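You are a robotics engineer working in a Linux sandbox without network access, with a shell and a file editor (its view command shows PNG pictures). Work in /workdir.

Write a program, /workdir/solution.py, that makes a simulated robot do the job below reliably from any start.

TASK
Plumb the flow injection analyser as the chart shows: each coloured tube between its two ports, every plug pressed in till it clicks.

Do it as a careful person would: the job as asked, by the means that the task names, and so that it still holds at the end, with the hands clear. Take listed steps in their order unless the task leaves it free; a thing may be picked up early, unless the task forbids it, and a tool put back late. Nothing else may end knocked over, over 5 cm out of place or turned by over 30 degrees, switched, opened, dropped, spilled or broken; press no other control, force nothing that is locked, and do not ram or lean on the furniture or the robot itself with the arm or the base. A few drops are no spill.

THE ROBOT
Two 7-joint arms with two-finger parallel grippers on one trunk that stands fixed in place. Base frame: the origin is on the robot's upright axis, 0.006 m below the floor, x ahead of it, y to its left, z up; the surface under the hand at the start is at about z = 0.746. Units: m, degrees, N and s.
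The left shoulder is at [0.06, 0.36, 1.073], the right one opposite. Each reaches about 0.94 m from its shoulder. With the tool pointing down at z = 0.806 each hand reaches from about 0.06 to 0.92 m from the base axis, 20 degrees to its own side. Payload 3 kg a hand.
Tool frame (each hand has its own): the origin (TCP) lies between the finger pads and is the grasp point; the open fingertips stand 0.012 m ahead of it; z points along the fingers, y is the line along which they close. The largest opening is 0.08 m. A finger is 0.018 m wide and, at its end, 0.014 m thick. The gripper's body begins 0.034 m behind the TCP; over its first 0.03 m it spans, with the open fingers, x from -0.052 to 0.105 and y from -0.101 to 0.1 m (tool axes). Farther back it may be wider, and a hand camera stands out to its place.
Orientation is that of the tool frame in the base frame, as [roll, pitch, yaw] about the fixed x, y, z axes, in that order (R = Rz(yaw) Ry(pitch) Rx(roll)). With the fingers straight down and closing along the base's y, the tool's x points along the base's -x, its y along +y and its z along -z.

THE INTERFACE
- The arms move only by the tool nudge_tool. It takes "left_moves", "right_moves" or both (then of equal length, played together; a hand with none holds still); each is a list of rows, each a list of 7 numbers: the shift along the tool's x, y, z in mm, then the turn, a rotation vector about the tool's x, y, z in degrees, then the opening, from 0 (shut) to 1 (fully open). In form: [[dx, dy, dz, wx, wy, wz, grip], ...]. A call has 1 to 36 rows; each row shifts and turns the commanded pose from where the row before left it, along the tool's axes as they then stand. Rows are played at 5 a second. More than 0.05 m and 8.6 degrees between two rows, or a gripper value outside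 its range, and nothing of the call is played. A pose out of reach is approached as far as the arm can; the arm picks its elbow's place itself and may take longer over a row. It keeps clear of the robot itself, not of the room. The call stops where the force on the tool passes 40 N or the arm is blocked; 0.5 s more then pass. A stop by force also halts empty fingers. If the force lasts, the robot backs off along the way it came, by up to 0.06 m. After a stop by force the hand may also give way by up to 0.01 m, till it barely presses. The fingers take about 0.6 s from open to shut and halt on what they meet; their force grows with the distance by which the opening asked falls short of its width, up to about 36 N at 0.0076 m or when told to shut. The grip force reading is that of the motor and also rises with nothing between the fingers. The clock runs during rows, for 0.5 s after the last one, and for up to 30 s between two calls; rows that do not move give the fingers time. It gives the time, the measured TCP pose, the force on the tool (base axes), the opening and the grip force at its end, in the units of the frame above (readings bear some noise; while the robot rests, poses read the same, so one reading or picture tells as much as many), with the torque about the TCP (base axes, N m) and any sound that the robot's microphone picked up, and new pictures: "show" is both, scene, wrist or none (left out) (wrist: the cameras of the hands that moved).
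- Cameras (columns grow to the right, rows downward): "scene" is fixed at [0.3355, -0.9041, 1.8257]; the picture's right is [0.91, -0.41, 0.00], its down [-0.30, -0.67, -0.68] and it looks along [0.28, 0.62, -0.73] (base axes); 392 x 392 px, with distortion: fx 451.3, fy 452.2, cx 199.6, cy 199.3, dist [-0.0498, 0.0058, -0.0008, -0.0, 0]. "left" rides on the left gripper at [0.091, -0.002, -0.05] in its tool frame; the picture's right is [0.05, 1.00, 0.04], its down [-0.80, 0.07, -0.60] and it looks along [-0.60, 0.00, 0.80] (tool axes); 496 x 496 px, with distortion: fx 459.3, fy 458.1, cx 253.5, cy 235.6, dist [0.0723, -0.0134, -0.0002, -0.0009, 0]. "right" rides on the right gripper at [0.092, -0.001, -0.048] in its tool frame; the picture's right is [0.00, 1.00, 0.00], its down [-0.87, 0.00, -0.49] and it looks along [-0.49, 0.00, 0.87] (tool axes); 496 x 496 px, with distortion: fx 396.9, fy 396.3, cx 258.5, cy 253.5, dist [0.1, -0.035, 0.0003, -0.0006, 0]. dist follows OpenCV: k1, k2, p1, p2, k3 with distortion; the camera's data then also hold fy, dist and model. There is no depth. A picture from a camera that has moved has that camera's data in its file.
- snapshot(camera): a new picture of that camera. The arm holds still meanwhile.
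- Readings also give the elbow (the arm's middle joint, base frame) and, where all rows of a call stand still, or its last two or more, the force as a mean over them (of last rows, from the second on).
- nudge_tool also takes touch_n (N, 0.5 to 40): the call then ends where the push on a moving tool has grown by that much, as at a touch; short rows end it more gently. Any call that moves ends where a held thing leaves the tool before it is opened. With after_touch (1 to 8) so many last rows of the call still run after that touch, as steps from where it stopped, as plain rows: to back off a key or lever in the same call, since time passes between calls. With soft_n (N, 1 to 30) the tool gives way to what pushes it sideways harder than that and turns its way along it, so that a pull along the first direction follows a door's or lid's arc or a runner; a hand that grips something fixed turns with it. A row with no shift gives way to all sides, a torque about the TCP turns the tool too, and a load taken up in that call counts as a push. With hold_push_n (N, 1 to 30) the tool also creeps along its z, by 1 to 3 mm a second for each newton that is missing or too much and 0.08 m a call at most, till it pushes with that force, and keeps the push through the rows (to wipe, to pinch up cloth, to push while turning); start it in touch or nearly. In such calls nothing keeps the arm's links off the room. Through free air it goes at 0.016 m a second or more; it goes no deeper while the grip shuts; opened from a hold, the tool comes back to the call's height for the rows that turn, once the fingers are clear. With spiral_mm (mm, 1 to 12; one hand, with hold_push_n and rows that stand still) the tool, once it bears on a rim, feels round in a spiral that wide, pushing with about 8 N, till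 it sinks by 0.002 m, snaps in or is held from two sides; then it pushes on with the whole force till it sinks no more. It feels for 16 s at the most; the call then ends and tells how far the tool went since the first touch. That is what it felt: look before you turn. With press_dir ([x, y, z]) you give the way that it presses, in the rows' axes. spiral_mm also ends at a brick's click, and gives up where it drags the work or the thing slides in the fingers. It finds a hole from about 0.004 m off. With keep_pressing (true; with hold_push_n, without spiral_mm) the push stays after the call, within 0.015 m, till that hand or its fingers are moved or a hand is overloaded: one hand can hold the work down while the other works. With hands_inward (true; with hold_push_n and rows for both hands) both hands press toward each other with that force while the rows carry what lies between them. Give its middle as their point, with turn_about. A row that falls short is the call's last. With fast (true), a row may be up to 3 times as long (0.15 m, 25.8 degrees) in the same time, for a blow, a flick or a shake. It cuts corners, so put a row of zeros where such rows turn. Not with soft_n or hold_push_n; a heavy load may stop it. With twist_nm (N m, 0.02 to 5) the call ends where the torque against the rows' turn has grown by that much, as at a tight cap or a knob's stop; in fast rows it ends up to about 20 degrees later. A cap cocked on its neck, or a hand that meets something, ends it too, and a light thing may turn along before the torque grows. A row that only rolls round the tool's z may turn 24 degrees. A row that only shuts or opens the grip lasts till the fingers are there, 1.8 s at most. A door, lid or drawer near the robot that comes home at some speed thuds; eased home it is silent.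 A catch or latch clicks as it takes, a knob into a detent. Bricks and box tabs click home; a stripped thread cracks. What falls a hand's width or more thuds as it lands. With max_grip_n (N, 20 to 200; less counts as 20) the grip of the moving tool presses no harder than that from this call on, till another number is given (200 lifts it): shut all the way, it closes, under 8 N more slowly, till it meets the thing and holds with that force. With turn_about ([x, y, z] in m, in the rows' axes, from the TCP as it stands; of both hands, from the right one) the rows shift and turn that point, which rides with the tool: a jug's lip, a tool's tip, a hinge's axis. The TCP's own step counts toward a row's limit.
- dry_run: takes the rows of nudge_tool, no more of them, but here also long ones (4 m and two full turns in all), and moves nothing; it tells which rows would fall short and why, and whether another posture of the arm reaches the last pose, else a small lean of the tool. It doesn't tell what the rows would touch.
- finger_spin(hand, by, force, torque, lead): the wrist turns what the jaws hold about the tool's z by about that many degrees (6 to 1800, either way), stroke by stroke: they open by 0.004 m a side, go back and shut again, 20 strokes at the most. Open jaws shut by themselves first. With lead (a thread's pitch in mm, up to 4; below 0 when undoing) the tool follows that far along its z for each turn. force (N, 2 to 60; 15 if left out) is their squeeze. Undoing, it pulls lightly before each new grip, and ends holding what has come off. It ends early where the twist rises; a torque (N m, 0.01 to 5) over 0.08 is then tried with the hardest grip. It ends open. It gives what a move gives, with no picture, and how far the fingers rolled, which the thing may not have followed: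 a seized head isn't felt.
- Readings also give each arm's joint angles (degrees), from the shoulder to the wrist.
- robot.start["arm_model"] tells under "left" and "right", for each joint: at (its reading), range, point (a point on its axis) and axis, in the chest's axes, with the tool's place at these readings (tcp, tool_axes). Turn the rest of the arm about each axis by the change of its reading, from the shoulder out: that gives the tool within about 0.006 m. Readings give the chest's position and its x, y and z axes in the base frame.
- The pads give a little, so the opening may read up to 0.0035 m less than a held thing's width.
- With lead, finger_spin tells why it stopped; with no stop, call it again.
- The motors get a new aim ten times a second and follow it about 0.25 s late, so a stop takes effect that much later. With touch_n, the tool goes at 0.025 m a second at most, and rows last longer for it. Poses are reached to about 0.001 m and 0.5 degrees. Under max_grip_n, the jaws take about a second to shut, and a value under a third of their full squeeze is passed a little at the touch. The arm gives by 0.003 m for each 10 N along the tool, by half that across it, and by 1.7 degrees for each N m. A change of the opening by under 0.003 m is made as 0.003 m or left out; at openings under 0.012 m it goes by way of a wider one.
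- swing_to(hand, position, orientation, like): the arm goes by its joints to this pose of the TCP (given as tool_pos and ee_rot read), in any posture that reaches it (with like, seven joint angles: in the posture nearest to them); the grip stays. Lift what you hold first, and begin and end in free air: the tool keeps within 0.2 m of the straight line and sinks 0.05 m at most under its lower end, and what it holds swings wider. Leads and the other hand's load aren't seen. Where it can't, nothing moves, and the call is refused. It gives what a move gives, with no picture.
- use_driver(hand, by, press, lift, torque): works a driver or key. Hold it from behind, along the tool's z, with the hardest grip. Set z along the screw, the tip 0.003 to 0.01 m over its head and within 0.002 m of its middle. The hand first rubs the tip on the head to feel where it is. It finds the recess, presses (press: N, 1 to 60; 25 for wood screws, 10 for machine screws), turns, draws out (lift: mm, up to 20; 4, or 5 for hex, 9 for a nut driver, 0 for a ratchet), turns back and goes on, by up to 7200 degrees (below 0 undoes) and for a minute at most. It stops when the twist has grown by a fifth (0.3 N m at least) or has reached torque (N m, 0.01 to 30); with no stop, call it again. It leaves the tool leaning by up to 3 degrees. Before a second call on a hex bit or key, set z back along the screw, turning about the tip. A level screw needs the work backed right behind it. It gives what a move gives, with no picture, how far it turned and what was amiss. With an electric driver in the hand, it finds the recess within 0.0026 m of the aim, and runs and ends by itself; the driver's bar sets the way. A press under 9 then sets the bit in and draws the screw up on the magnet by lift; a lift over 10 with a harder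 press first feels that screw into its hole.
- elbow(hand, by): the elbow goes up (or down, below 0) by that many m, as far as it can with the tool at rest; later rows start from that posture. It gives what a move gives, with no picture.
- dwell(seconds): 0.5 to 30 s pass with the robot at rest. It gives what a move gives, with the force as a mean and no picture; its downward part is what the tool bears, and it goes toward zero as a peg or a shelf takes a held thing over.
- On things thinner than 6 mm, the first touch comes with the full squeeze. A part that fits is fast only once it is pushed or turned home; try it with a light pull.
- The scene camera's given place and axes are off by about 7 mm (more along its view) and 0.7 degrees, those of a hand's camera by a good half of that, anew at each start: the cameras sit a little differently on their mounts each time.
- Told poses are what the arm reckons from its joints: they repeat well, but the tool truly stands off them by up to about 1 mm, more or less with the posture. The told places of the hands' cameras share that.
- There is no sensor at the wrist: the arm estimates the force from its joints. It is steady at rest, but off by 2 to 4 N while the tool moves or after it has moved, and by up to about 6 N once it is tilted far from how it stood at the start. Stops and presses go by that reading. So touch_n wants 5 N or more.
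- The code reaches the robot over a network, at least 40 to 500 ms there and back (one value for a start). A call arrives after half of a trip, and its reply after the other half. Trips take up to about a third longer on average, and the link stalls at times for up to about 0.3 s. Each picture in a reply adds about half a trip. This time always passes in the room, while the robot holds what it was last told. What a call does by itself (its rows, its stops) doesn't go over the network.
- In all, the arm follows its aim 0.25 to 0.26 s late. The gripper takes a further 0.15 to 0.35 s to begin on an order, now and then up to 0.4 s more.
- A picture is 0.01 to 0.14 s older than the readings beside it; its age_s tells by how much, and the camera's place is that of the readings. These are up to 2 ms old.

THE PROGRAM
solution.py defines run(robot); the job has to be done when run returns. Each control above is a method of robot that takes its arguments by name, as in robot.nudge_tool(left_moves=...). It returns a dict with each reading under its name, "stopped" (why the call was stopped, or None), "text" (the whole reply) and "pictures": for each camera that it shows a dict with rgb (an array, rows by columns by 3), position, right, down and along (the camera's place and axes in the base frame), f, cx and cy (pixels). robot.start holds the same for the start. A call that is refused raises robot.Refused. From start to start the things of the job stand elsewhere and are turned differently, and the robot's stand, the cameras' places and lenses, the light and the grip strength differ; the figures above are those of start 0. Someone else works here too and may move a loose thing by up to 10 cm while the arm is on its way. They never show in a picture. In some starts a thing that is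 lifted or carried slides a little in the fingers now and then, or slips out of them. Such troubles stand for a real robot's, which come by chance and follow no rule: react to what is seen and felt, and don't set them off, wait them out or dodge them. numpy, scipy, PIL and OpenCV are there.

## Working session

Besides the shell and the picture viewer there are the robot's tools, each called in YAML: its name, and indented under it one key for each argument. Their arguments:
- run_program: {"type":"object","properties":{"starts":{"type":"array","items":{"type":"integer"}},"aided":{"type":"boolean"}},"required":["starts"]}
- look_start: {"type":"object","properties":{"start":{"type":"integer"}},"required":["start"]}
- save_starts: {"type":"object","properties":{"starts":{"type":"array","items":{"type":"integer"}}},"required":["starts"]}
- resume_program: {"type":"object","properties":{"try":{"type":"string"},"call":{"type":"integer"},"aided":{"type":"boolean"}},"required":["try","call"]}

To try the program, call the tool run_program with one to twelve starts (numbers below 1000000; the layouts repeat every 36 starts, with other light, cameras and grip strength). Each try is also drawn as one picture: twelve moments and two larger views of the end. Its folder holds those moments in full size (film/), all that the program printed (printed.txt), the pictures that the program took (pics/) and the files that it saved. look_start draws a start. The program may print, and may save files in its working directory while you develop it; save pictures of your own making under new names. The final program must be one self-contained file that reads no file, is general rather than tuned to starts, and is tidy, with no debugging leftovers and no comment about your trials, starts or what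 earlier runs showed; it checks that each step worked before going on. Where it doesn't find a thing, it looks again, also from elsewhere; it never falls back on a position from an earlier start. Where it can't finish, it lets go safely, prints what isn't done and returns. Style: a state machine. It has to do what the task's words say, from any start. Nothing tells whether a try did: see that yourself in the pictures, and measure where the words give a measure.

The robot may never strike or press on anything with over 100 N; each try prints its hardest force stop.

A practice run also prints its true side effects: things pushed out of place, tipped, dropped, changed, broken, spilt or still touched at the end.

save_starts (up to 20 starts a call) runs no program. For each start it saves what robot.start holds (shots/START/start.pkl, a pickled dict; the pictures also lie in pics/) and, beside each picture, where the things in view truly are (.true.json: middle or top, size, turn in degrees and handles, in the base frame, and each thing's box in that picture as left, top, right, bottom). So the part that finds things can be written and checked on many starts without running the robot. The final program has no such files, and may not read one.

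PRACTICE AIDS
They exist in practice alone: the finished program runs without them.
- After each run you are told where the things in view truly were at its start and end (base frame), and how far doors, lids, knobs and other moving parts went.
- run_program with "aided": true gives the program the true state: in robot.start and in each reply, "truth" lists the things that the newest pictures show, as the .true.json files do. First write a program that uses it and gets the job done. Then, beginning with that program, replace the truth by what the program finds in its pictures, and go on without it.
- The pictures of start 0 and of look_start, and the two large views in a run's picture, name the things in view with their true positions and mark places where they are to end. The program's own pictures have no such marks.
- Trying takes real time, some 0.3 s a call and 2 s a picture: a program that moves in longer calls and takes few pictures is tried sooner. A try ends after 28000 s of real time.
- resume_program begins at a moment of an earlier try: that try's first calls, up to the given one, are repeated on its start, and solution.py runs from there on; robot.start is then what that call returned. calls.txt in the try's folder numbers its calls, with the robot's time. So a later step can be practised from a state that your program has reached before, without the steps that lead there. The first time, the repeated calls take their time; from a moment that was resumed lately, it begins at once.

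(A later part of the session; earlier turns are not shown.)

```bash
cd /workdir && sed -n 1,435p src/i_job.py
```

```text
# ---------------------------------------------------------------- the job

IN_FINGERS = ((0.002, 0.0006, 0.002, 6, 1.5), (0.0035, 0.001, 0.0045, 20, 2.5))  # as gripped, and if it has slid
ON_TABLE = ((0.0015, 0.002, 0.002, 6, 6), (0.007, 0.004, 0.004, 25, 8))  # lying flat, and if it is propped up
HOVER = 0.012  # the tip's height over the port while it is looked at
SETBACKS_A_TUBE, ROUNDS, TRIES_A_STEP, TRIES_A_PORT, STROKES_A_PORT = 12, 4, 3, 2, 6
TIME_LIMIT = 6000.0  # seconds, after which no further tube is begun
LIGHT_PUSH, CATCH_PUSH, FULL_PUSH = 11.0, 17.0, 31.0  # newtons
DEEP = 0.005  # a tip this far in has passed its port's catch
FINGER_ROOM = 0.004  # how near to the panel the fingertips may come while they press
PICK_OPENING = 0.025
SOLES = np.array([[(x, y * way, 7) for x in range(-9, 10, 3) for y in range(11, 29, 3)]
                  for way in (-1, 1)]) / 1000  # what the fingertips cover at that opening
OUTWARD_GIVE = 0.29  # an arm that is pushed up also gives away from its shoulder, by this share

# Ways out of a tube's loop: the pull allowed, the fitter's step along its x and y, and the helper's swing.
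SIDESTEPS = ((8, 0.035, 0, 12), (9, 0, 0, -25), (10, 0.01, 0.025, 30), (11, 0.01, -0.025, -35),
             (13, -0.03, 0, 30), (16, 0, 0, 0))


class Job:
    """The state machine. Each state is a method that gives the next one."""

    def __init__(self, robot):
        self.rig = Rig(robot)
        self.panel = self.printing = None
        self.palettes, self.links, self.lying, self.decoys, self.fumbles = {}, {}, {}, [], []
        self.queue, self.progress = [], {}
        self.colour, self.plans, self.plan = None, {}, None
        self.holds, self.seated, self.seat = {}, [], None
        self.setbacks, self.streaks = [], Counter()
        self.misses, self.strokes, self.blocked = 0, [], False

    def run(self):
        state = self.survey
        while state is not None:
            state = self.step(state)

    def step(self, state):
        name = state.__name__
        self.rig.whim = 1.5 * self.setbacks.count(name)
        try:
            following = state()
            self.streaks[name] = 0
        except (Setback, ValueError) as setback:  # the latter from a fit that has nothing to go by
            print(f"{self.colour or 'analyser'}, {name}: {setback}")
            self.setbacks.append(name)
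            self.streaks[name] += TRIES_A_STEP if isinstance(setback, BadGrip) else 1
            following = self.take_stock
        return following if following is None or len(self.setbacks) < 2 * SETBACKS_A_TUBE else self.finish

    # ------------------------------------------------------------ helpers

    def cruise(self):
        """A height at which a hanging tube passes over everything."""
        return self.rig.floor + 0.37

    def rest(self, hand):
        return Pose(np.array([0.5, 0.36 * SIDE[hand], self.cruise()]), fingers_down(-40 * SIDE[hand]))

    def witness(self, view, colour=None, kind=Witness):
        return kind(view, self.palettes[view.hand], colour or self.colour, self.panel.scale)

    def held_plug(self, hand):
        return self.rig.pose(hand).then(self.holds[hand].grip.inverse())

    def grips(self, hand, hold):
        """Whether the jaws stand as they should with this hold."""
        if hold.kind == "tube":
            return 0.0003 < self.rig.width(hand) < 0.006
        return -0.0035 < self.rig.width(hand) - 2 * BODY_RADIUS * self.panel.scale < 0.002

    def check_grips(self):
        if not all(self.grips(hand, hold) for hand, hold in self.holds.items()):
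            raise Setback("the tube has slipped")

    def measure_grip(self, hand, views, slack=0.0007, kinds=(Witness,)):
        """Finds the plug in this hand's fingers anew, with whichever kind of witness suits each view."""
        self.check_grips()
        guess = self.held_plug(hand)
        juries = itertools.product(*([self.witness(view, kind=kind) for kind in kinds] for view in views))
        fit = max((locate(witnesses, guess, IN_FINGERS, slack) for witnesses in juries),
                  key=lambda fit: fit.score - angle_between(fit.plug.R[:, 2], guess.R[:, 2]) / 200)
        if fit.score < 0.3:
            raise Setback("the plug doesn't show in the fingers")
        self.holds[hand] = self.holds[hand]._replace(grip=fit.plug.inverse().then(self.rig.pose(hand)))

    def close_on(self, hand, hold):
        self.rig.jaws(hand, SHUT)
        if not self.grips(hand, hold):
            raise Setback(f"the jaws closed to {1000 * self.rig.width(hand):.1f} mm")
        self.holds[hand] = hold

    def let_go(self, hand, opening):
        self.holds.pop(hand, None)
        self.rig.jaws(hand, opening)

    def withdraw(self, hand):
        """Opens a hand and draws it back from whatever it is near, if there is room for that."""
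        rig = self.rig
        self.let_go(hand, max(rig.asked[hand], WIDE))
        pose = rig.pose(hand)
        if pose.p[2] < rig.floor + 0.15 or norm(pose.p - rig.pose(OTHER[hand]).p) < 0.25:
            with contextlib.suppress(Setback):
                rig.go(*({hand: pose.backed(back).shifted([0, aside * SIDE[hand], up])} for back, aside, up in
                         ((0.08, 0, 0), (0.05, 0.03, 0), (0, 0, 0.08), (0.03, 0, 0), (0, 0.06, 0.03))))

    def carry(self, goals, vias=None):
        """Travels with a tube that is fast at both ends, neither pulling it taut nor winding it round the fingers."""
        rig, plan = self.rig, self.plan
        tether = min(TETHER, *(hold.hang - 0.03 for hold in self.holds.values()))

        def excess(poses):
            ends = [poses[hand].then(hold.grip.inverse()).p for hand, hold in self.holds.items()]
            ends += [self.planner.seated(port, 0).p for port in self.seated]
            wound = 0.0
            if plan.fitter in self.holds and self.holds[plan.fitter].kind == "rear":
                x, y, _ = max(poses[plan.fitter].into(ends), key=norm)
                wound = x - 0.3 * abs(y) - 0.015
            return np.array([norm(ends[0] - ends[-1]) - tether, wound])

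        now = rig.stance().poses
        most = np.max([(0.0, 0.0), excess(now), excess({**now, **goals})], axis=0) + 0.006
        rig.travel(goals, vias=vias, allowed=lambda poses: all(excess(poses) < most))
        self.check_grips()

    def view_of(self, hand, target, yaw, lean, distance):
        """Takes the camera to look at a target, as near to this way as is easy; the other hand rests."""
        rig, other = self.rig, OTHER[hand]
        options = [(abs(off) / 60 + abs(more) / 20, rig.aimed(hand, target, yaw + off, lean + more, distance))
                   for off in (0, -25, 25, -50, 50, -90, 90, -135, 135, 180) for more in (0, -15, 15)]
        pose = rig.cheapest(options, lambda pose: rig.strain({hand: pose, other: self.rest(other)}))[1]
        if pose is None:
            raise Setback("no place to look from")
        rig.asked[hand] = FULL_OPENING
        rig.travel({hand: pose, other: self.rest(other)}, rig.floor + 0.2)
        return rig.look(hand)

    def overviews(self, x, y, lean, distance):
        """Both cameras look at their own side of the table."""
        rig = self.rig
        rig.asked = dict.fromkeys(HANDS, FULL_OPENING)
        rig.travel({hand: rig.aimed(hand, [x, y * SIDE[hand], rig.floor], 0, lean, distance) for hand in HANDS})
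        return [rig.look(hand) for hand in HANDS]

    def lying_plugs(self, witness, decoys=()):
        screens = [thing for name, thing in self.rig.room.items() if name not in (*HANDS, "housing")]
        return find_lying(witness, self.panel, screens, decoys)

    def note_lying(self, views):
        """Notes where the tubes that are still to be fitted lie in these views."""
        for colour in self.unfinished():
            found = max((self.lying_plugs(self.witness(view, colour), self.decoys) for view in views),
                        key=lambda fits: sum(fit.score - SURE for fit in fits))
            if found:
                self.lying[colour] = np.mean([fit.plug.backed(0.02).p for fit in found], axis=0)

    def unfinished(self):
        return [colour for colour in COLOURS if len(self.progress.get(colour, ())) < 2]

    def free_ports(self):
        return [port for port in PORTS if not any(port in seated for seated in self.progress.values())]

    def plugged_places(self):
        return np.reshape([self.panel.port(port) for port in PORTS if port not in self.free_ports()], (-1, 3))

    @property
    def planner(self):
        return Planner(self.rig, self.panel, self.plugged_places())

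    def set_panel(self, panel):
        self.panel, self.rig.floor = panel, panel.table
        self.rig.room.update(analyser_parts(panel))

    def follow_panel(self, view):
        """The analyser is light and may slide, so its place is taken anew from this view."""
        self.set_panel(track(view, recognise(view, self.panel, self.printing), self.free_ports()))

    # ------------------------------------------------------------ looking round

    def survey(self):
        """Finds the analyser and sets the cameras right on its ports."""
        rig = self.rig
        views = self.overviews(0.66, 0.27 - 0.03 * (len(self.setbacks) % 4), 20, 0.6)
        panel = find_panel(views, rig.floor + PANEL_HEIGHT)
        if panel is None:
            views.append(self.view_of(HANDS[len(self.setbacks) % 2], [0.66, 0.0, rig.floor], 0, 20, 0.55))
            panel = find_panel(views[-1:], rig.floor + PANEL_HEIGHT) or find_panel(views, rig.floor + PANEL_HEIGHT)
        if panel is None:
            raise Setback("the analyser doesn't show")
        overhead = len(views)
        for hand in HANDS:
            for yaw, lean, distance in ((0, 15, 0.36), (-85, 40, 0.3), (-165, 15, 0.3)):
                views.append(self.view_of(hand, panel.pose.p, yaw * SIDE[hand], lean, distance))
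        for _ in range(2):
            panel, fixes, miss = calibrate(views, panel)
        if miss > 0.5:
            raise Setback("the views of the ports disagree")
        for view in views:
            view.correct(fixes[view.hand])
        rig.fixes = fixes
        self.set_panel(panel)
        self.printing = printing(views[overhead], panel.pose, PRINT_HALF * panel.scale)
        self.palettes = {hand: Palette([view for view in views if view.hand == hand], panel) for hand in HANDS}
        return self.study_chart

    def study_chart(self):
        """Reads which ports each tube joins, and sees what stands beside the chart."""
        for hand, aside in itertools.product(HANDS[::-1], (0.0, -0.13, 0.13)):
            target = [0.97, self.panel.pose.p[1] + aside, self.panel.table + 0.13]
            view = self.view_of(hand, target, -12 * SIDE[hand], 45, 0.62)
            chart = read_chart(view, self.palettes[hand], self.panel)
            if chart is not None:
                break
        else:
            raise Setback("the chart can't be read")
        links, pose, half = chart
        room = self.rig.room
        room["chart"] = Body.block(pose, -half - 0.01, half + 0.01)
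        known = [thing for name, thing in room.items() if name not in HANDS]
        room.update({view.hand: find_standing(view, self.panel.table, known)
                     for view in self.overviews(0.98, 0.43, 38, 0.7)})
        self.links = links
        self.queue = ROUNDS * sorted(links, key=lambda colour: np.dot(np.sum(links[colour], axis=0), [1, 0.1]))
        return self.next_tube

    def search(self):
        """Looks all over the table for the tube."""
        places = [(0.66, 0.27, 20, 0.6), (0.48, 0.2, 5, 0.5), (0.6, 0.48, 15, 0.55), (0.82, 0.22, 28, 0.55)]
        for place in np.roll(places, -len(self.setbacks), axis=0):
            self.note_lying(self.overviews(*place))
            if self.colour in self.lying:
                return self.pick
        raise Setback("the tube doesn't show anywhere")

    def inspect(self):
        """Looks whether a port that had its plug stands empty again; its tube is then the next one."""
        self.colour, self.seated, self.rig.popped = None, [], False
        views = [self.view_of(hand, self.panel.pose.out([0, 0.05 * SIDE[hand], 0]), yaw * SIDE[hand], lean, 0.38)
                 for hand in HANDS for yaw, lean in ((0, 35), (-80, 30))]
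        self.follow_panel(views[0])
        for colour, seated in self.progress.items():
            witnesses = [self.witness(view, colour) for view in views]
            for port in list(seated):
                if all(witness.standing(self.panel.port(port)) < 0.45 for witness in witnesses):
                    print(f"{colour}: a plug has come out")
                    seated.remove(port)
                    self.queue.insert(0, colour)
        return self.next_tube if self.waiting() else self.finish

    # ------------------------------------------------------------ choosing the next step

    def waiting(self):
        return [colour for colour in self.queue if colour in self.unfinished() and self.rig.reply["time"] < TIME_LIMIT]

    def next_tube(self):
        self.setbacks, self.streaks, self.decoys, self.fumbles, self.plan = [], Counter(), [], [], None
        if self.rig.popped or not self.waiting():
            return self.inspect
        self.colour = self.waiting()[0]
        self.queue.remove(self.colour)
        self.seated = self.progress.setdefault(self.colour, [])
        self.plans = {hand: self.planner.link(hand, self.links[self.colour]) for hand in HANDS}
        if all(plan.seats is None for plan in self.plans.values()):
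            print(f"{self.colour}: its ports are out of reach")
            return self.next_tube
        return self.choose

    def rear_slant(self, hold, plan):
        """The slant, as near to the planned one as can be, at which the fitter gets at a plug held like this."""
        offered = slant_of(hold.grip)
        return float(np.clip(plan.seats[len(self.seated)].slant, offered - 42, offered - 5))

    def can_offer(self, hand, hold, plan):
        """Whether this hold lets the plan's fitter take the plug from behind."""
        off = abs(self.rear_slant(hold, plan) - plan.seats[len(self.seated)].slant)
        return hand == plan.helper and hold.kind == "front" and off < (20 if self.seated else 2.5)

    def best_plan(self, hand, hold):
        """The plan with the least cost, counting how often the tube would have to change hands."""
        def cost(plan):
            if plan.seats is None or self.can_offer(hand, hold, plan):
                return plan.cost
            return plan.cost + (1.5 if hand == plan.fitter else 3.0)

        plan = min(self.plans.values(), key=cost)
        return plan._replace(cost=cost(plan))

    def choose(self):
        """The next step, from what is seated and what the hands hold."""
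        self.check_grips()
        if len(self.seated) == 2:
            return self.next_tube
        if len(self.setbacks) >= SETBACKS_A_TUBE:
            return self.put_down if self.holds else self.next_tube
        if not self.holds:
            return self.unplug if self.seated else self.pick if self.colour in self.lying else self.search
        hand, hold = next(iter(self.holds.items()))
        if self.plan is None:
            self.plan = self.best_plan(hand, hold)
        ready = hand == self.plan.fitter and hold.kind == "rear"
        if len(self.holds) == 2:
            return self.bring_first if ready else self.change_hands
        if self.can_offer(hand, hold, self.plan):
            return self.hand_over
        if self.seated:
            return self.bring_second if ready else self.put_down
        return self.catch

    def take_stock(self):
        """After a setback: feels what the hands still hold. A step that keeps failing gets a fresh grip."""
        rig = self.rig
        rig.call("dwell", seconds=1.0)
        for hand in sorted(HANDS, key=rig.width):
            if hand in self.holds and self.grips(hand, self.holds[hand]):
                continue
            if list(self.holds) == [hand] and self.grips(hand, self.holds[hand]._replace(kind="tube")):
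                self.holds[hand] = self.holds[hand]._replace(kind="tube")
            else:
                self.withdraw(hand)
        if not self.links:
            return self.survey if self.panel is None else self.study_chart
        if self.colour is None:
            return self.inspect
        lowest = min((rig.pose(hand).p[2] for hand in self.holds), default=np.inf)
        if lowest < self.panel.z + 0.12 and not self.seated:
            with contextlib.suppress(Setback):
                rig.go({hand: rig.pose(hand).shifted(0.12 * UP) for hand in HANDS})
        if self.holds and max(self.streaks.values()) >= TRIES_A_STEP:
            self.streaks.clear()
            return self.put_down
        return self.choose

    # ------------------------------------------------------------ taking a tube up

    def grasps(self, witness, plugs):
        """Ways to take the lying tube, each as (cost, (what is gripped, hold))."""
        scale = self.panel.scale
        for plug in plugs:
            plug = levelled(plug)
            for slant, skew in itertools.product((10, 5, 0), (0, -15, 15)):
                hold = Hold("front", front_grip(slant, scale), TUBE_LENGTH)
                yield (10 - slant) / 15 + abs(skew) / 25, (plug.turned(EX, skew), hold)
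            places = [(0.8, plug, "body", 0.006, TUBE_LENGTH)]
            places += [(2.5 + count / 25, place, "tube", 0.01, TUBE_LENGTH - 0.005 * (count + 2))
                       for count, place in enumerate(trace_tube(witness, plug, 0.1))][3::2]
            for (cost, place, kind, depth, hang), slant, way, skew in itertools.product(
                    places, (0, 10, -15, 20, -30, -42), (0, 180), (0, -18, 18, -36, 36)):
                grip = Pose(np.zeros(3), turn(EX, way)).then(cross_grip(0.0, slant, depth))
                cost += (slant / 25) ** 2 + way / 360 + (skew / 22) ** (2 if kind == "tube" else 4)
                yield cost, (place.turned(EX, skew), Hold(kind, grip, hang))

    def landing(self, place, hold):
        """The tool's pose for a grasp, with the fingertips just on what the thing lies on."""
        tool = place.then(hold.grip)
        ground = max(self.panel.z if self.panel.covers(place.p) else self.panel.table, place.p[2] - 0.014)
        return tool.backed((fingertips_height(tool) - ground) / tool.R[2, 2])

    def clutter(self, witness):
        """A picture that is bright where this view shows a tube, a plug or a plug's white tip."""
        palette, rgb = self.palettes[witness.view.hand], witness.rgb
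        around = cv2.medianBlur(rgb.mean(-1).astype(np.uint8), 25) + np.float32(1)
        tips = ndimage.maximum_filter(np.clip((rgb.mean(-1) / around - 1.3) / 0.2, 0, 1), 5)
        return np.max([tips, *(palette.likeness(rgb, colour, 0.65 * np.median(rgb)) for colour in COLOURS)], axis=0)

    def best_grasp(self, witness, plugs):
        """A grasp with room for the fingers and the palm, away from where a grasp has just failed."""
        rig, hand, clutter = self.rig, witness.view.hand, self.clutter(witness)
        balls = [(*place + up * UP, BODY_RADIUS) for place in self.plugged_places() for up in (0.007, 0.015, 0.023)]
        # Of a lying plug only the core counts, as it rolls aside from a graze.
        balls = np.array(balls + [(*plug.backed(along).p, 0.002) for plug in plugs for along in (-0.008, 0.008)])

        def strain(option):
            tool = self.landing(*option)
            covered = witness.view.sample(tool.out(SOLES), clutter).mean(1)
            cost = np.sum(5 * covered + 40 * covered ** 3)
            cost += 3 * sum(norm(tool.p - fumble) < 0.01 for fumble in self.fumbles)
            cost += 20 * (arm_body(rig.chains[hand], rig.joints(hand), tool, PICK_OPENING).clearance(balls) < 0.003)
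            return cost + rig.strain({hand: tool}, PICK_OPENING)

        options = [(cost + self.best_plan(hand, grasp[1]).cost, grasp) for cost, grasp in self.grasps(witness, plugs)]
        grasp = rig.cheapest(options, strain)[1]
        if grasp is None:
            raise Setback("the tube can't be reached")
        return grasp

    def pick(self):
        """Takes the tube off the table, by the front of a plug if that can be done."""
        rig, place = self.rig, self.lying.pop(self.colour)
        hand = "left" if place[1] > 0 else "right"
        outward = bearing(place - rig.chains[hand].points[0])
        far = self.witness(self.view_of(hand, place, outward - 100 * SIDE[hand], 18, 0.32))
        plugs = [fit.plug for fit in self.lying_plugs(far)]
        if not plugs:
            self.decoys = [*self.decoys[-2:], place]
            raise Setback("the tube isn't where it seemed to lie")
        self.lying[self.colour] = plugs[0].backed(0.02).p
        place, hold = self.best_grasp(far, plugs)
        rig.asked[hand] = PICK_OPENING
        above = self.landing(place, hold).shifted(0.045 * UP)
        rig.travel({hand: above.shifted(0.05 * UP)}, rig.floor + 0.19)
        rig.move(hand, above, touch_n=12)
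        near = self.witness(rig.look(hand))
        plug = min(plugs, key=lambda plug: norm(plug.p - place.p))
        if hold.kind == "tube":
            across = place.out(np.outer(np.linspace(-0.005, 0.005, 11), EY))
            there = near.view.sample(across[None], near.image)[..., 0].max() > 0.4
        else:
            fit = locate([near, far], plug, ON_TABLE, 0.0007)
            there = fit.scores[0] > SURE
            place, plug = levelled(fit.plug).then(levelled(plug).inverse().then(place)), fit.plug
        if not there:
            raise Setback("the tube has been moved")
        tool = self.landing(place, hold)
        self.fumbles.append(tool.p)
        rig.move(hand, tool.shifted(0.004 * UP), touch_n=12)
        if rig.shift(hand, tool.p - 0.003 * UP - rig.pose(hand).p, CREEP, touch_n=6):
            rig.shift(hand, 0.0003 * UP, CREEP)
        if hold.kind != "tube":
            place = place.turned(EY, np.degrees(np.arcsin(plug.R[2, 2])))
            grip = place.inverse().then(rig.pose(hand))
            hold = hold._replace(grip=Pose(grip.p * [1, 0, 1], grip.R))
        self.close_on(hand, hold)
        self.plan, self.fumbles = None, []
        del self.lying[self.colour]
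        rig.move(hand, tool.shifted(0.02 * UP))
        over = Pose(np.mean([plug.p for plug in plugs], axis=0) - 0.04 * heading(outward), tool.R)
        stops = rig.chains[hand].way(over.at_height(rig.floor + 0.25), self.rest(hand), np.linspace(0, 1, 9))
        rig.travel(rig.cheapest(enumerate({hand: stop} for stop in stops), rig.strain)[1])
        return self.choose

    # ------------------------------------------------------------ from hand to hand

    def catch(self):
        """The free hand takes the hanging plug by its front; a tube that has kept a bend is turned to suit."""
```

```bash
cd /workdir && sed -n 435,840p src/i_job.py
```

```text
        """The free hand takes the hanging plug by its front; a tube that has kept a bend is turned to suit."""
        rig = self.rig
        (holder, hold), = self.holds.items()
        catcher, side = OTHER[holder], SIDE[holder]
        toward_camera = outlet(hold)[0] > 0
        R = fingers_down(50 * side, -20) if toward_camera else fingers_down(-90 * side, -5)
        top = Pose(self.planner.clearing + [0.02, 0.0, 0.11], R)
        under = top.out([0.04 if toward_camera else -0.03, 0, 0]) - hold.hang * UP
        slant = SPREAD_APART + (max(self.plan.seats[int(hold.kind == "rear")].slant, 0)
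                                if catcher == self.plan.helper else 0)
        grip = front_grip(slant, self.panel.scale)
        aside, ready = (Pose(under, fingers_down(yaw * side)).then(grip) for yaw in (115, 85))
        rig.asked[catcher] = 0.04
        rig.travel({holder: top, catcher: aside.backed(0.13)}, self.cruise() - 0.08)
        witnesses = [self.witness(rig.look(catcher), kind=AirWitness)]
        rig.travel({catcher: ready.backed(0.12)})
        witnesses.insert(0, self.witness(rig.look(catcher), kind=AirWitness))
        fit = find_hanging(witnesses, top.p, hold.hang)
        if fit is None:
            raise Setback("no plug hangs from the hand")
        plug, skew, poses = self.plan_catch(holder, fit.plug, ready, grip)
        rig.travel({**poses, catcher: poses[catcher].backed(0.1)})
        plug = self.sight_hanging(catcher, poses[catcher].backed(0.04), plug)
        rig.move(catcher, plug.turned(EX, skew).then(grip))
        self.close_on(catcher, Hold("front", grip, TUBE_LENGTH))
        return self.choose

    def plan_catch(self, holder, hanging, ready, grip):
        """Where the holder best brings the hanging plug, the grip's skew, and both hands' poses then."""
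        rig, catcher, top = self.rig, OTHER[holder], self.rig.pose(holder)
        easy = heading(100 * SIDE[holder]) + (ready.R[2, 2] - 0.5) * UP
        options = []
        for spin, roll, part in itertools.product(range(-180, 180, 30), range(-90, 91, 15), (0, 1)):
            motion = Pose(top.p, turn(UP, spin)).then(Pose(-top.p, np.eye(3)))
            motion = motion.shifted(part * (ready.p + 0.02 * UP - motion.out(hanging.p)))
            plug = motion.then(hanging)
            plug = Pose(plug.p, frame(plug.R[:, 2], -ready.R[:, 2])).turned(UP, roll)
            for skew in (0, -12, 12):
                tool = plug.turned(EX, skew).then(grip)
                cost = abs(spin) / 50 + abs(skew) / 30 + part / 2 + norm(ready.step_to(tool)[3:]) / 40
                if tool.R[2, 2] < ready.R[2, 2] + 0.15 and angle_between(tool.R[:, 2], easy) < 50:
                    options.append((cost, (plug, skew, {holder: motion.then(top), catcher: tool})))
        best = rig.cheapest(options, lambda option: max(
            rig.strain({**option[2], catcher: option[2][catcher].backed(back)}) for back in (0.0, 0.1)))[1]
        if best is None:
            raise Setback("the hanging plug can't be reached")
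        return best

    def sight_hanging(self, hand, near, guess):
        """The hanging plug's pose, seen from beside this pose and from it; the views agree once it hangs still."""
        for _ in range(3):
            witnesses = []
            for asides in ((0.045, -0.045, 0.0), (0.0,)):
                self.rig.go(*({hand: near.shifted(aside * SIDE[hand] * near.R[:, 1])} for aside in asides))
                witnesses.insert(0, self.witness(self.rig.look(hand), kind=AirWitness))
            fit = fit_plug(witnesses, guess, SWUNG, 4)
            if fit.scores[0] > SURE and min(fit.scores) > max(fit.scores) - 0.3:
                if way_round(witnesses, fit.plug) < BACK_TO_FRONT:
                    raise Setback("the plug hangs the other way round")
                return sharpen(witnesses, fit.plug, 0.0007)
        raise Setback("the hanging plug has swung away")

    def side_by_side(self, holder, wanted):
        """Stops that bring the hand that caught the lower plug round to these poses, shifted into the clearing."""
        rig, catcher = self.rig, OTHER[holder]
        place = self.planner.clearing - 0.04 * UP - 0.06 * SIDE[holder] * EY
        goals = {hand: pose.shifted(place - wanted[catcher].p) for hand, pose in wanted.items()}
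        drop = rig.pose(holder).p[2] - rig.pose(catcher).p[2]
        if drop < 0.08:
            return [rig.stance().poses, goals]
        halfway = {hand: rig.chains[hand].way(rig.pose(hand), pose, 0.5)[0] for hand, pose in goals.items()}
        aside = unit((wanted[catcher].p - wanted[holder].p) * [1, 1, 0]) - 0.5 * UP
        halfway[catcher] = Pose(halfway[holder].p + min(0.62 * self.holds[holder].hang, 0.12) * aside,
                                halfway[catcher].R)
        return [halfway, goals]

    def change_hands(self):
        """The hand that caught the lower plug lifts it, and the first hand lets its end down."""
        rig = self.rig
        (holder, hold), (catcher, _) = self.holds.items()
        side, options = SIDE[holder], []
        apart, rise = (np.interp(hold.hang, (0.1, 0.2), ends) for ends in ((0.075, 0.115), (-0.025, 0.04)))
        for spin, lower in itertools.product(range(-150, 151, 30), (0.0, 0.025)):
            wanted = {holder: Pose(np.zeros(3), turn(UP, spin) @ rig.pose(holder).R),
                      catcher: Pose(np.array([0.0, -apart * side, rise - lower]), fingers_down(75 * side, 60))}
            astray = angle_between(wanted[holder].out(outlet(hold)), -side * EY)
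            options.append((abs(spin) / 80 + (astray / 60) ** 2 + 20 * lower, self.side_by_side(holder, wanted)))
        stops = rig.cheapest(options, lambda stops: rig.strain(stops[-1], 0.04))[1]
        if stops is None:
            raise Setback("the hands can't stand side by side")
        self.carry(stops[-1], stops[:-1])
        self.let_go(holder, 0.04)
        rig.travel({holder: rig.pose(holder).shifted([0, 0.1 * side, 0.07]),
                    catcher: rig.pose(catcher).at_height(self.cruise())})
        return self.choose

    def hand_over(self):
        """The helper offers its plug, and the fitter takes it from behind."""
        rig, plan = self.rig, self.plan
        fitter, helper = plan.fitter, plan.helper
        slant = self.rear_slant(self.holds[helper], plan)
        meeting = self.planner.meeting(fitter, self.holds[helper].grip, slant, *self.seated)[1]
        if meeting is None:
            raise Setback("the hands can't meet")
        plug, offering = meeting
        grip = rear_grip(slant)
        rig.asked[fitter] = WIDE
        goals = {fitter: plug.then(grip).backed(RUN_UP), helper: offering}
        if self.seated:
            self.carry(goals)
        else:
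            rig.travel(goals, self.cruise())
        far = rig.look(fitter)
        tool = self.sight_offered([far], plug).then(grip)
        # Coming in from above, the palm lays the tube down on the side away from the camera.
        rig.go(*({fitter: tool.backed(0.1).shifted(above * tool.R[:, 0])} for above in (0.08, 0.05, 0.025, 0.0)))
        rig.go(*({fitter: tool.backed(back)} for back in (0.025, 0.04, 0.06)), pace=0.012)
        tool = self.sight_offered([rig.look(fitter), far], plug).then(grip)
        *aside, behind = tool.into(rig.pose(fitter).p)
        if norm(aside) > -0.15 * behind:
            rig.move(fitter, tool.backed(-0.8 * behind))
        rig.go(*({fitter: tool.backed(short)} for short in np.arange(0, 0.006, 0.0007)), pace=SLOW)
        self.close_on(fitter, Hold("rear", grip.backed(-tool.into(rig.pose(fitter).p)[2]), 0.18))
        self.let_go(helper, WIDE)
        rig.move(helper, rig.pose(helper).backed(0.03).shifted(0.03 * plug.R[:, 2]), STEADY)
        return self.choose

    def sight_offered(self, views, planned):
        """The offered plug's pose, if it is near enough to the planned one."""
        kinds = (Witness, GlossWitness) if self.colour == "black" else (Witness,)
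        self.measure_grip(self.plan.helper, views, kinds=kinds)
        held = self.held_plug(self.plan.helper)
        if angle_between(held.R[:, 2], planned.R[:, 2]) > 12:
            raise Setback("the plug has turned in the fingers")
        if way_round([self.witness(view) for view in views], held) < BACK_TO_FRONT:
            raise Setback("the plug is held back to front")
        return Pose(held.p, frame(held.R[:, 2], planned.R[:, 0]))

    # ------------------------------------------------------------ at the ports

    def pressing(self, seat):
        """The fitter's pose when the plug, as it lies in the fingers, is home."""
        return self.planner.seated(seat.port, seat.yaw).then(self.holds[self.plan.fitter].grip)

    def over_port(self, height):
        """The fitter's pose that holds its plug upright with the tip this high over its port."""
        return self.pressing(self.seat).shifted((height + TIP_LENGTH * self.panel.scale) * UP)

    def tip_to_port(self):
        tip = self.held_plug(self.plan.fitter).backed(-(BODY_HALF + TIP_LENGTH) * self.panel.scale)
        return self.panel.port(self.seat.port) - tip.p

    def fingers_near_panel(self):
        return fingertips_height(self.rig.pose(self.plan.fitter)) < self.panel.z + FINGER_ROOM

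    def take_seat(self, helping):
        """Fixes how the fitter stands over its next port; gives what `helping` finds for the helper then."""
        rig, fitter, planned = self.rig, self.plan.fitter, self.plan.seats[len(self.seated)]
        found = {}

        def strain(seat):
            cost = rig.strain({fitter: self.pressing(seat)})
            if cost < np.inf:
                more, found[seat] = helping(self.pressing(seat))
                cost += max(more - 1.0, 0.0)
            return cost

        options = [(abs(off) / 40, planned._replace(yaw=planned.yaw + off)) for off in range(-60, 61, 15)]
        self.seat = rig.cheapest(options, strain)[1]
        if self.seat is None:
            raise Setback("the port can't be reached with this grip")
        return found[self.seat]

    def come_down(self, helper_pose):
        """From high over the port, both hands go down to where the port now is."""
        rig, plan = self.rig, self.plan
        was = self.panel.port(self.seat.port)
        self.follow_panel(rig.look(plan.fitter))
        moved = self.panel.port(self.seat.port) - was
        if norm(moved) > 0.015:
            return self.choose
        self.carry({plan.fitter: self.over_port(0.05), plan.helper: helper_pose.shifted(moved + 0.038 * UP)})
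        rig.go({plan.fitter: self.over_port(HOVER), plan.helper: helper_pose.shifted(moved)}, pace=SLOW)
        return self.line_up

    def bring_first(self):
        """Both hands carry the tube to its first port."""
        plan = self.plan
        first, second = plan.seats
        _, waiting = self.take_seat(functools.partial(
            self.planner.meeting, plan.fitter, self.holds[plan.helper].grip, second.slant, first.port))
        high = {plan.fitter: self.over_port(HOVER + 0.12), plan.helper: waiting.shifted(0.12 * UP)}
        self.carry(high, self.side_by_side(plan.fitter, high))
        return self.come_down(waiting)

    def bring_second(self):
        """The fitter carries the free plug round the seated one to its port, and the helper goes to watch."""
        rig, plan = self.rig, self.plan
        watching = self.take_seat(functools.partial(self.planner.lookout, plan.fitter))
        first, second = self.panel.port(self.seated[0]), self.panel.port(self.seat.port)
        rise = np.sqrt(max(TETHER ** 2 - norm(second - first) ** 2, 0))
        high = self.over_port(np.clip(rise, 0.05, 0.11))
        aside = watching.shifted([0, -0.08 * SIDE[plan.fitter], 0.06])
        chain, start = rig.chains[plan.fitter], rig.pose(plan.fitter)
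        parts = np.linspace(0, 1, int(abs(chain.yaw(high) - chain.yaw(start)) / 80) + 3)[1:-1]
        orbit = [Pose(first - 0.04 * heading(chain.yaw(pose)) + 0.14 * UP, pose.R)
                 for pose in chain.way(start, high, parts)]
        if norm(start.p - second) < 0.08:
            orbit = [start.at_height(high.p[2])]
        self.carry({plan.fitter: high, plan.helper: aside}, [{plan.fitter: pose, plan.helper: aside} for pose in orbit])
        return self.come_down(watching)

    def peek(self):
        """A view of the port from a little beside the helper's place, past what may hide it from there."""
        rig, helper = self.rig, self.plan.helper
        place, poses = self.panel.port(self.seat.port), rig.stance().poses
        options = [(-abs(swing) / 5 - 50 * lift,
                    Pose(place + lift * UP, turn(UP, swing)).then(poses[helper].shifted(-place)))
                   for swing in (-10, 10, -5, 5, 0) for lift in (0.015, 0.0)]
        pose = rig.cheapest(options, lambda pose: rig.strain({**poses, helper: pose}))[1] or poses[helper]
        rig.go({helper: pose}, {helper: poses[helper]}, pace=SLOW)
        view = rig.look(helper)
        rig.follow({helper: poses[helper]}, SLOW)
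        return view

    def line_up(self):
        """Both cameras see the plug and the ports together; the plug is set upright at its port's mouth."""
        rig, plan = self.rig, self.plan
        views = [rig.look(plan.fitter), rig.look(plan.helper), self.peek()]
        self.set_panel(track(views[0], self.panel, self.free_ports()))
        place = self.panel.port(self.seat.port)
        ports = sorted(self.free_ports(), key=lambda port: norm(self.panel.port(port) - place))
        anchored = [anchor(view, self.panel, ports) for view in views]
        others = sorted(set(TINTS) - set(self.unfinished()))
        kind = functools.partial(PortWitness, others=others)
        self.measure_grip(plan.fitter, views, 0.0003 if all(anchored) else 0.0007, [kind])
        aways = [find_crossing([self.witness(view, colour) for view in views[:2]], place, self.held_plug(plan.fitter))
                 for colour in others]
        aways = [away for away in aways if away is not None] + [90.0] * self.blocked
        self.blocked = False
        if aways and len(self.strokes) < STROKES_A_PORT:
            self.strokes.append(aways[0])
            return self.brush
        rig.move(plan.fitter, self.over_port(0.006), 0.003)
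        for gain in (0.7, 0.5, 0.4, 0.4, 0.3):
            rig.shift(plan.fitter, self.tip_to_port() * [gain, gain, 0] - CREEP * UP, SLOW)
        return self.press

    def brush(self):
        """Another tube lies over the port: the plug comes down beside it and pushes it away."""
        rig, plan = self.rig, self.plan
        place, waiting = self.panel.port(self.seat.port), rig.pose(plan.helper)
        plugs = self.plugged_places()
        away = heading(self.strokes[-1] + (0, 180, 45, -45)[(len(self.strokes) - 1) % 4])

        def stroke(reach, height):
            shifts = [shift for shift in np.linspace(reach * away, 0, 9) if all(norm(plugs - place - shift) > 0.03)]
            poses = {plan.fitter: self.over_port(height), plan.helper: waiting.shifted(max(height - HOVER, 0) * UP)}
            rig.go(*({hand: pose.shifted(shift) for hand, pose in poses.items()} for shift in shifts),
                   pace=SLOW, touch_n=12)

        with contextlib.suppress(Setback):
            for leg in ((0.0, 0.05), (-0.016, 0.05), (-0.016, 0.001), (0.03, 0.001)):
                stroke(*leg)
        stroke(0.0, 0.005)
        return self.line_up

    def press(self):
        """Presses down till the plug has clicked and sinks no more, or gives up if it stands on the rim or a tube."""
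        rig, hand = self.rig, self.plan.fitter
        clicks, past_catch = rig.clicks, False
        start = aim = rig.pose(hand).p
        inward, depths = unit((rig.chains[hand].points[0] - start) * [1, 1, 0]), [self.tip_to_port()[2]] * 2
        for _ in range(20):
            depth, push = self.tip_to_port()[2], rig.force(hand)[2]
            gain, sinking = depth - depths[-1], depth > max(0.0012 - 0.0015 * self.misses, depths[-2] + 0.00025)
            most = FULL_PUSH if sinking else LIGHT_PUSH
            if push > most or past_catch and gain < 0.0009 or self.fingers_near_panel():
                break
            depths.append(depth)
            past_catch = rig.clicks > clicks or push > CATCH_PUSH and depth > DEEP and gain > 0.0014
            give = rig.pose(hand).p[2] - aim[2]
            step = 0.001 if give < 0.001 else 0.0025
            ahead = start + inward * OUTWARD_GIVE * (give + 0.5 * step) * (give >= 0.001)
            ahead[2] = aim[2] - step
            aim = rig.pose(hand).p if rig.shift(hand, ahead - aim, 0.0013) else ahead
        rig.shift(hand, np.append(start[:2], rig.pose(hand).p[2]) - aim, 0.003)
        return self.release if rig.clicks > clicks else self.draw_back

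    def draw_back(self):
        """No click came: the plug is lifted off for another try. If it was well in, a tube lies under it."""
        rig, hand = self.rig, self.plan.fitter
        slid = self.fingers_near_panel()
        self.blocked = bool(self.tip_to_port()[2] > DEEP and not slid)
        self.misses = 0 if slid else (self.misses + 1) % TRIES_A_PORT
        rig.shift(hand, 0.025 * UP, 0.003)
        if slid:
            raise BadGrip("the plug has slid up in the fingers")
        if not self.misses:
            raise Setback("the plug doesn't go in")
        rig.move(hand, self.over_port(HOVER))
        return self.line_up

    def release(self):
        rig, hand = self.rig, self.plan.fitter
        self.seated.append(self.seat.port)
        self.misses, self.strokes = 0, []
        self.let_go(hand, AJAR)
        rig.shift(hand, 0.024 * UP, SLOW)
        rig.jaws(hand, 0.04)
        return self.rise

    def rise(self):
        """The fitter goes up gently. If a tube holds it, it sinks, narrows its jaws and steps aside.

        The tube in hand may hang over the fitter's cable box, so the helper then swings its end past that box.
        """
        rig, hand = self.rig, self.plan.fitter
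        start, waiting = rig.pose(hand), rig.pose(self.plan.helper)
        behind = wrap(bearing(-start.R[:, 0]) - bearing(waiting.p - start.p))
        for pull, x, y, past in SIDESTEPS:
            with contextlib.suppress(Setback):
                rig.go(*({hand: rig.pose(hand).at_height(start.p[2] + lift)} for lift in (0.11, 0.07, 0.03, 0.0)),
                       touch_n=pull)
                return self.choose
            low = start.at_height(max(start.p[2], rig.pose(hand).p[2] - 0.025))
            rig.shift(hand, (low.p[2] - rig.pose(hand).p[2]) * UP, 0.003)
            rig.jaws(hand, 0.014)
            swing, parts = behind + past * np.copysign(1, behind), (1, 0.75, 0.5)
            orbit = [Pose(start.p + turn(UP, part * swing) @ (waiting.p - start.p), waiting.R) for part in parts]
            for choices in ([{helper: pose} for helper in self.holds for pose in orbit],
                            [{hand: low.shifted(part * start.R @ [x, y, 0])} for part in parts]):
                with contextlib.suppress(Setback):
                    rig.go(*choices, touch_n=6)
        raise Setback("the hand is caught")

    # ------------------------------------------------------------ going back a step, and the end

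    def unplug(self):
        """The tube's other end is loose, so the seated plug is drawn out to begin anew with it in hand."""
        self.plan = self.plan or min(self.plans.values(), key=lambda plan: plan.cost)
        rig, hand, port = self.rig, self.plan.fitter, self.seated[0]
        witness = self.witness(self.view_of(hand, self.panel.port(port), 0, 5, 0.3))
        self.follow_panel(witness.view)
        yaws = range(0, 360, 15)
        rays = np.array([[radius * heading(yaw) + (0.03 + radius) * UP for radius in (0.012, 0.016, 0.02)]
                         for yaw in yaws])
        tube = witness.view.sample(self.panel.port(port) + rays, witness.image)[..., 0].mean(1)
        facing = yaws[tube.argmax()]
        seat = min((self.planner.seat(hand, port, facing + way) for way in (0, 180)), key=lambda pair: pair[0])[1]
        if seat is None:
            raise Setback("the seated plug can't be reached")
        grip = rear_grip(seat.slant)
        tool = self.planner.seated(port, seat.yaw).then(grip)
        rig.asked[hand] = 0.026
        rig.travel({hand: tool.shifted(0.1 * UP)}, rig.floor + 0.2)
        rig.move(hand, tool.shifted(0.02 * UP))
        rig.shift(hand, tool.p - rig.pose(hand).p, 0.002, touch_n=12)
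        if self.setbacks.count("unplug") > 1:
            self.seated.clear()
        self.close_on(hand, Hold("rear" if abs(wrap(seat.yaw - facing)) < 50 else "body", grip, 0.18))
        self.seated.clear()
        rig.shift(hand, 0.03 * UP, 0.003)
        rig.move(hand, tool.shifted(0.12 * UP), STEADY)
        return self.choose

    def put_down(self):
        """Lays the held end down: on a free part of the table, or close by if the other end is seated."""
        rig = self.rig
        if len(self.holds) == 2:
            return self.change_hands
        hand, = self.holds
        if self.seated:
            with contextlib.suppress(Setback):
                rig.go(*({hand: rig.pose(hand).at_height(self.panel.z + height)} for height in (0.05, 0.07, 0.1)),
                       pace=SLOW)
        else:
            taken = np.array([*self.lying.values(), *map(self.panel.port, PORTS)])
            spots = level_grid((0.54, 0.72), (0.2, 0.45), rig.floor + 0.04, 0.04).reshape(-1, 3) * [1, SIDE[hand], 1]
            spot = Pose(spots[cdist(spots, taken).min(1).argmax()], fingers_down(-90 * SIDE[hand]))
            along = 0.08 * SIDE[hand] * EY
            rig.travel({hand: spot.shifted(0.23 * UP - along), OTHER[hand]: self.rest(OTHER[hand])}, self.cruise())
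            rig.move(hand, spot.shifted(along), STEADY)
            self.lying[self.colour] = spot.p - 0.035 * UP
        self.withdraw(hand)
        return self.choose

    def finish(self):
        """Lets go, takes the hands clear and tells what is left undone."""
        rig = self.rig
        with contextlib.suppress(Setback):
            if len(self.holds) == 2:
                self.withdraw(self.plan.helper)
            if self.holds:
                self.put_down()
        for hand in HANDS:
            with contextlib.suppress(Setback):
                self.withdraw(hand)
        with contextlib.suppress(Setback):
            rig.travel({hand: self.rest(hand) for hand in HANDS}, rig.floor + 0.25)
        missing = self.unfinished()
        print("not plumbed: " + ", ".join(missing) if missing else "all tubes are plumbed")


def run(robot):
    Job(robot).run()
```

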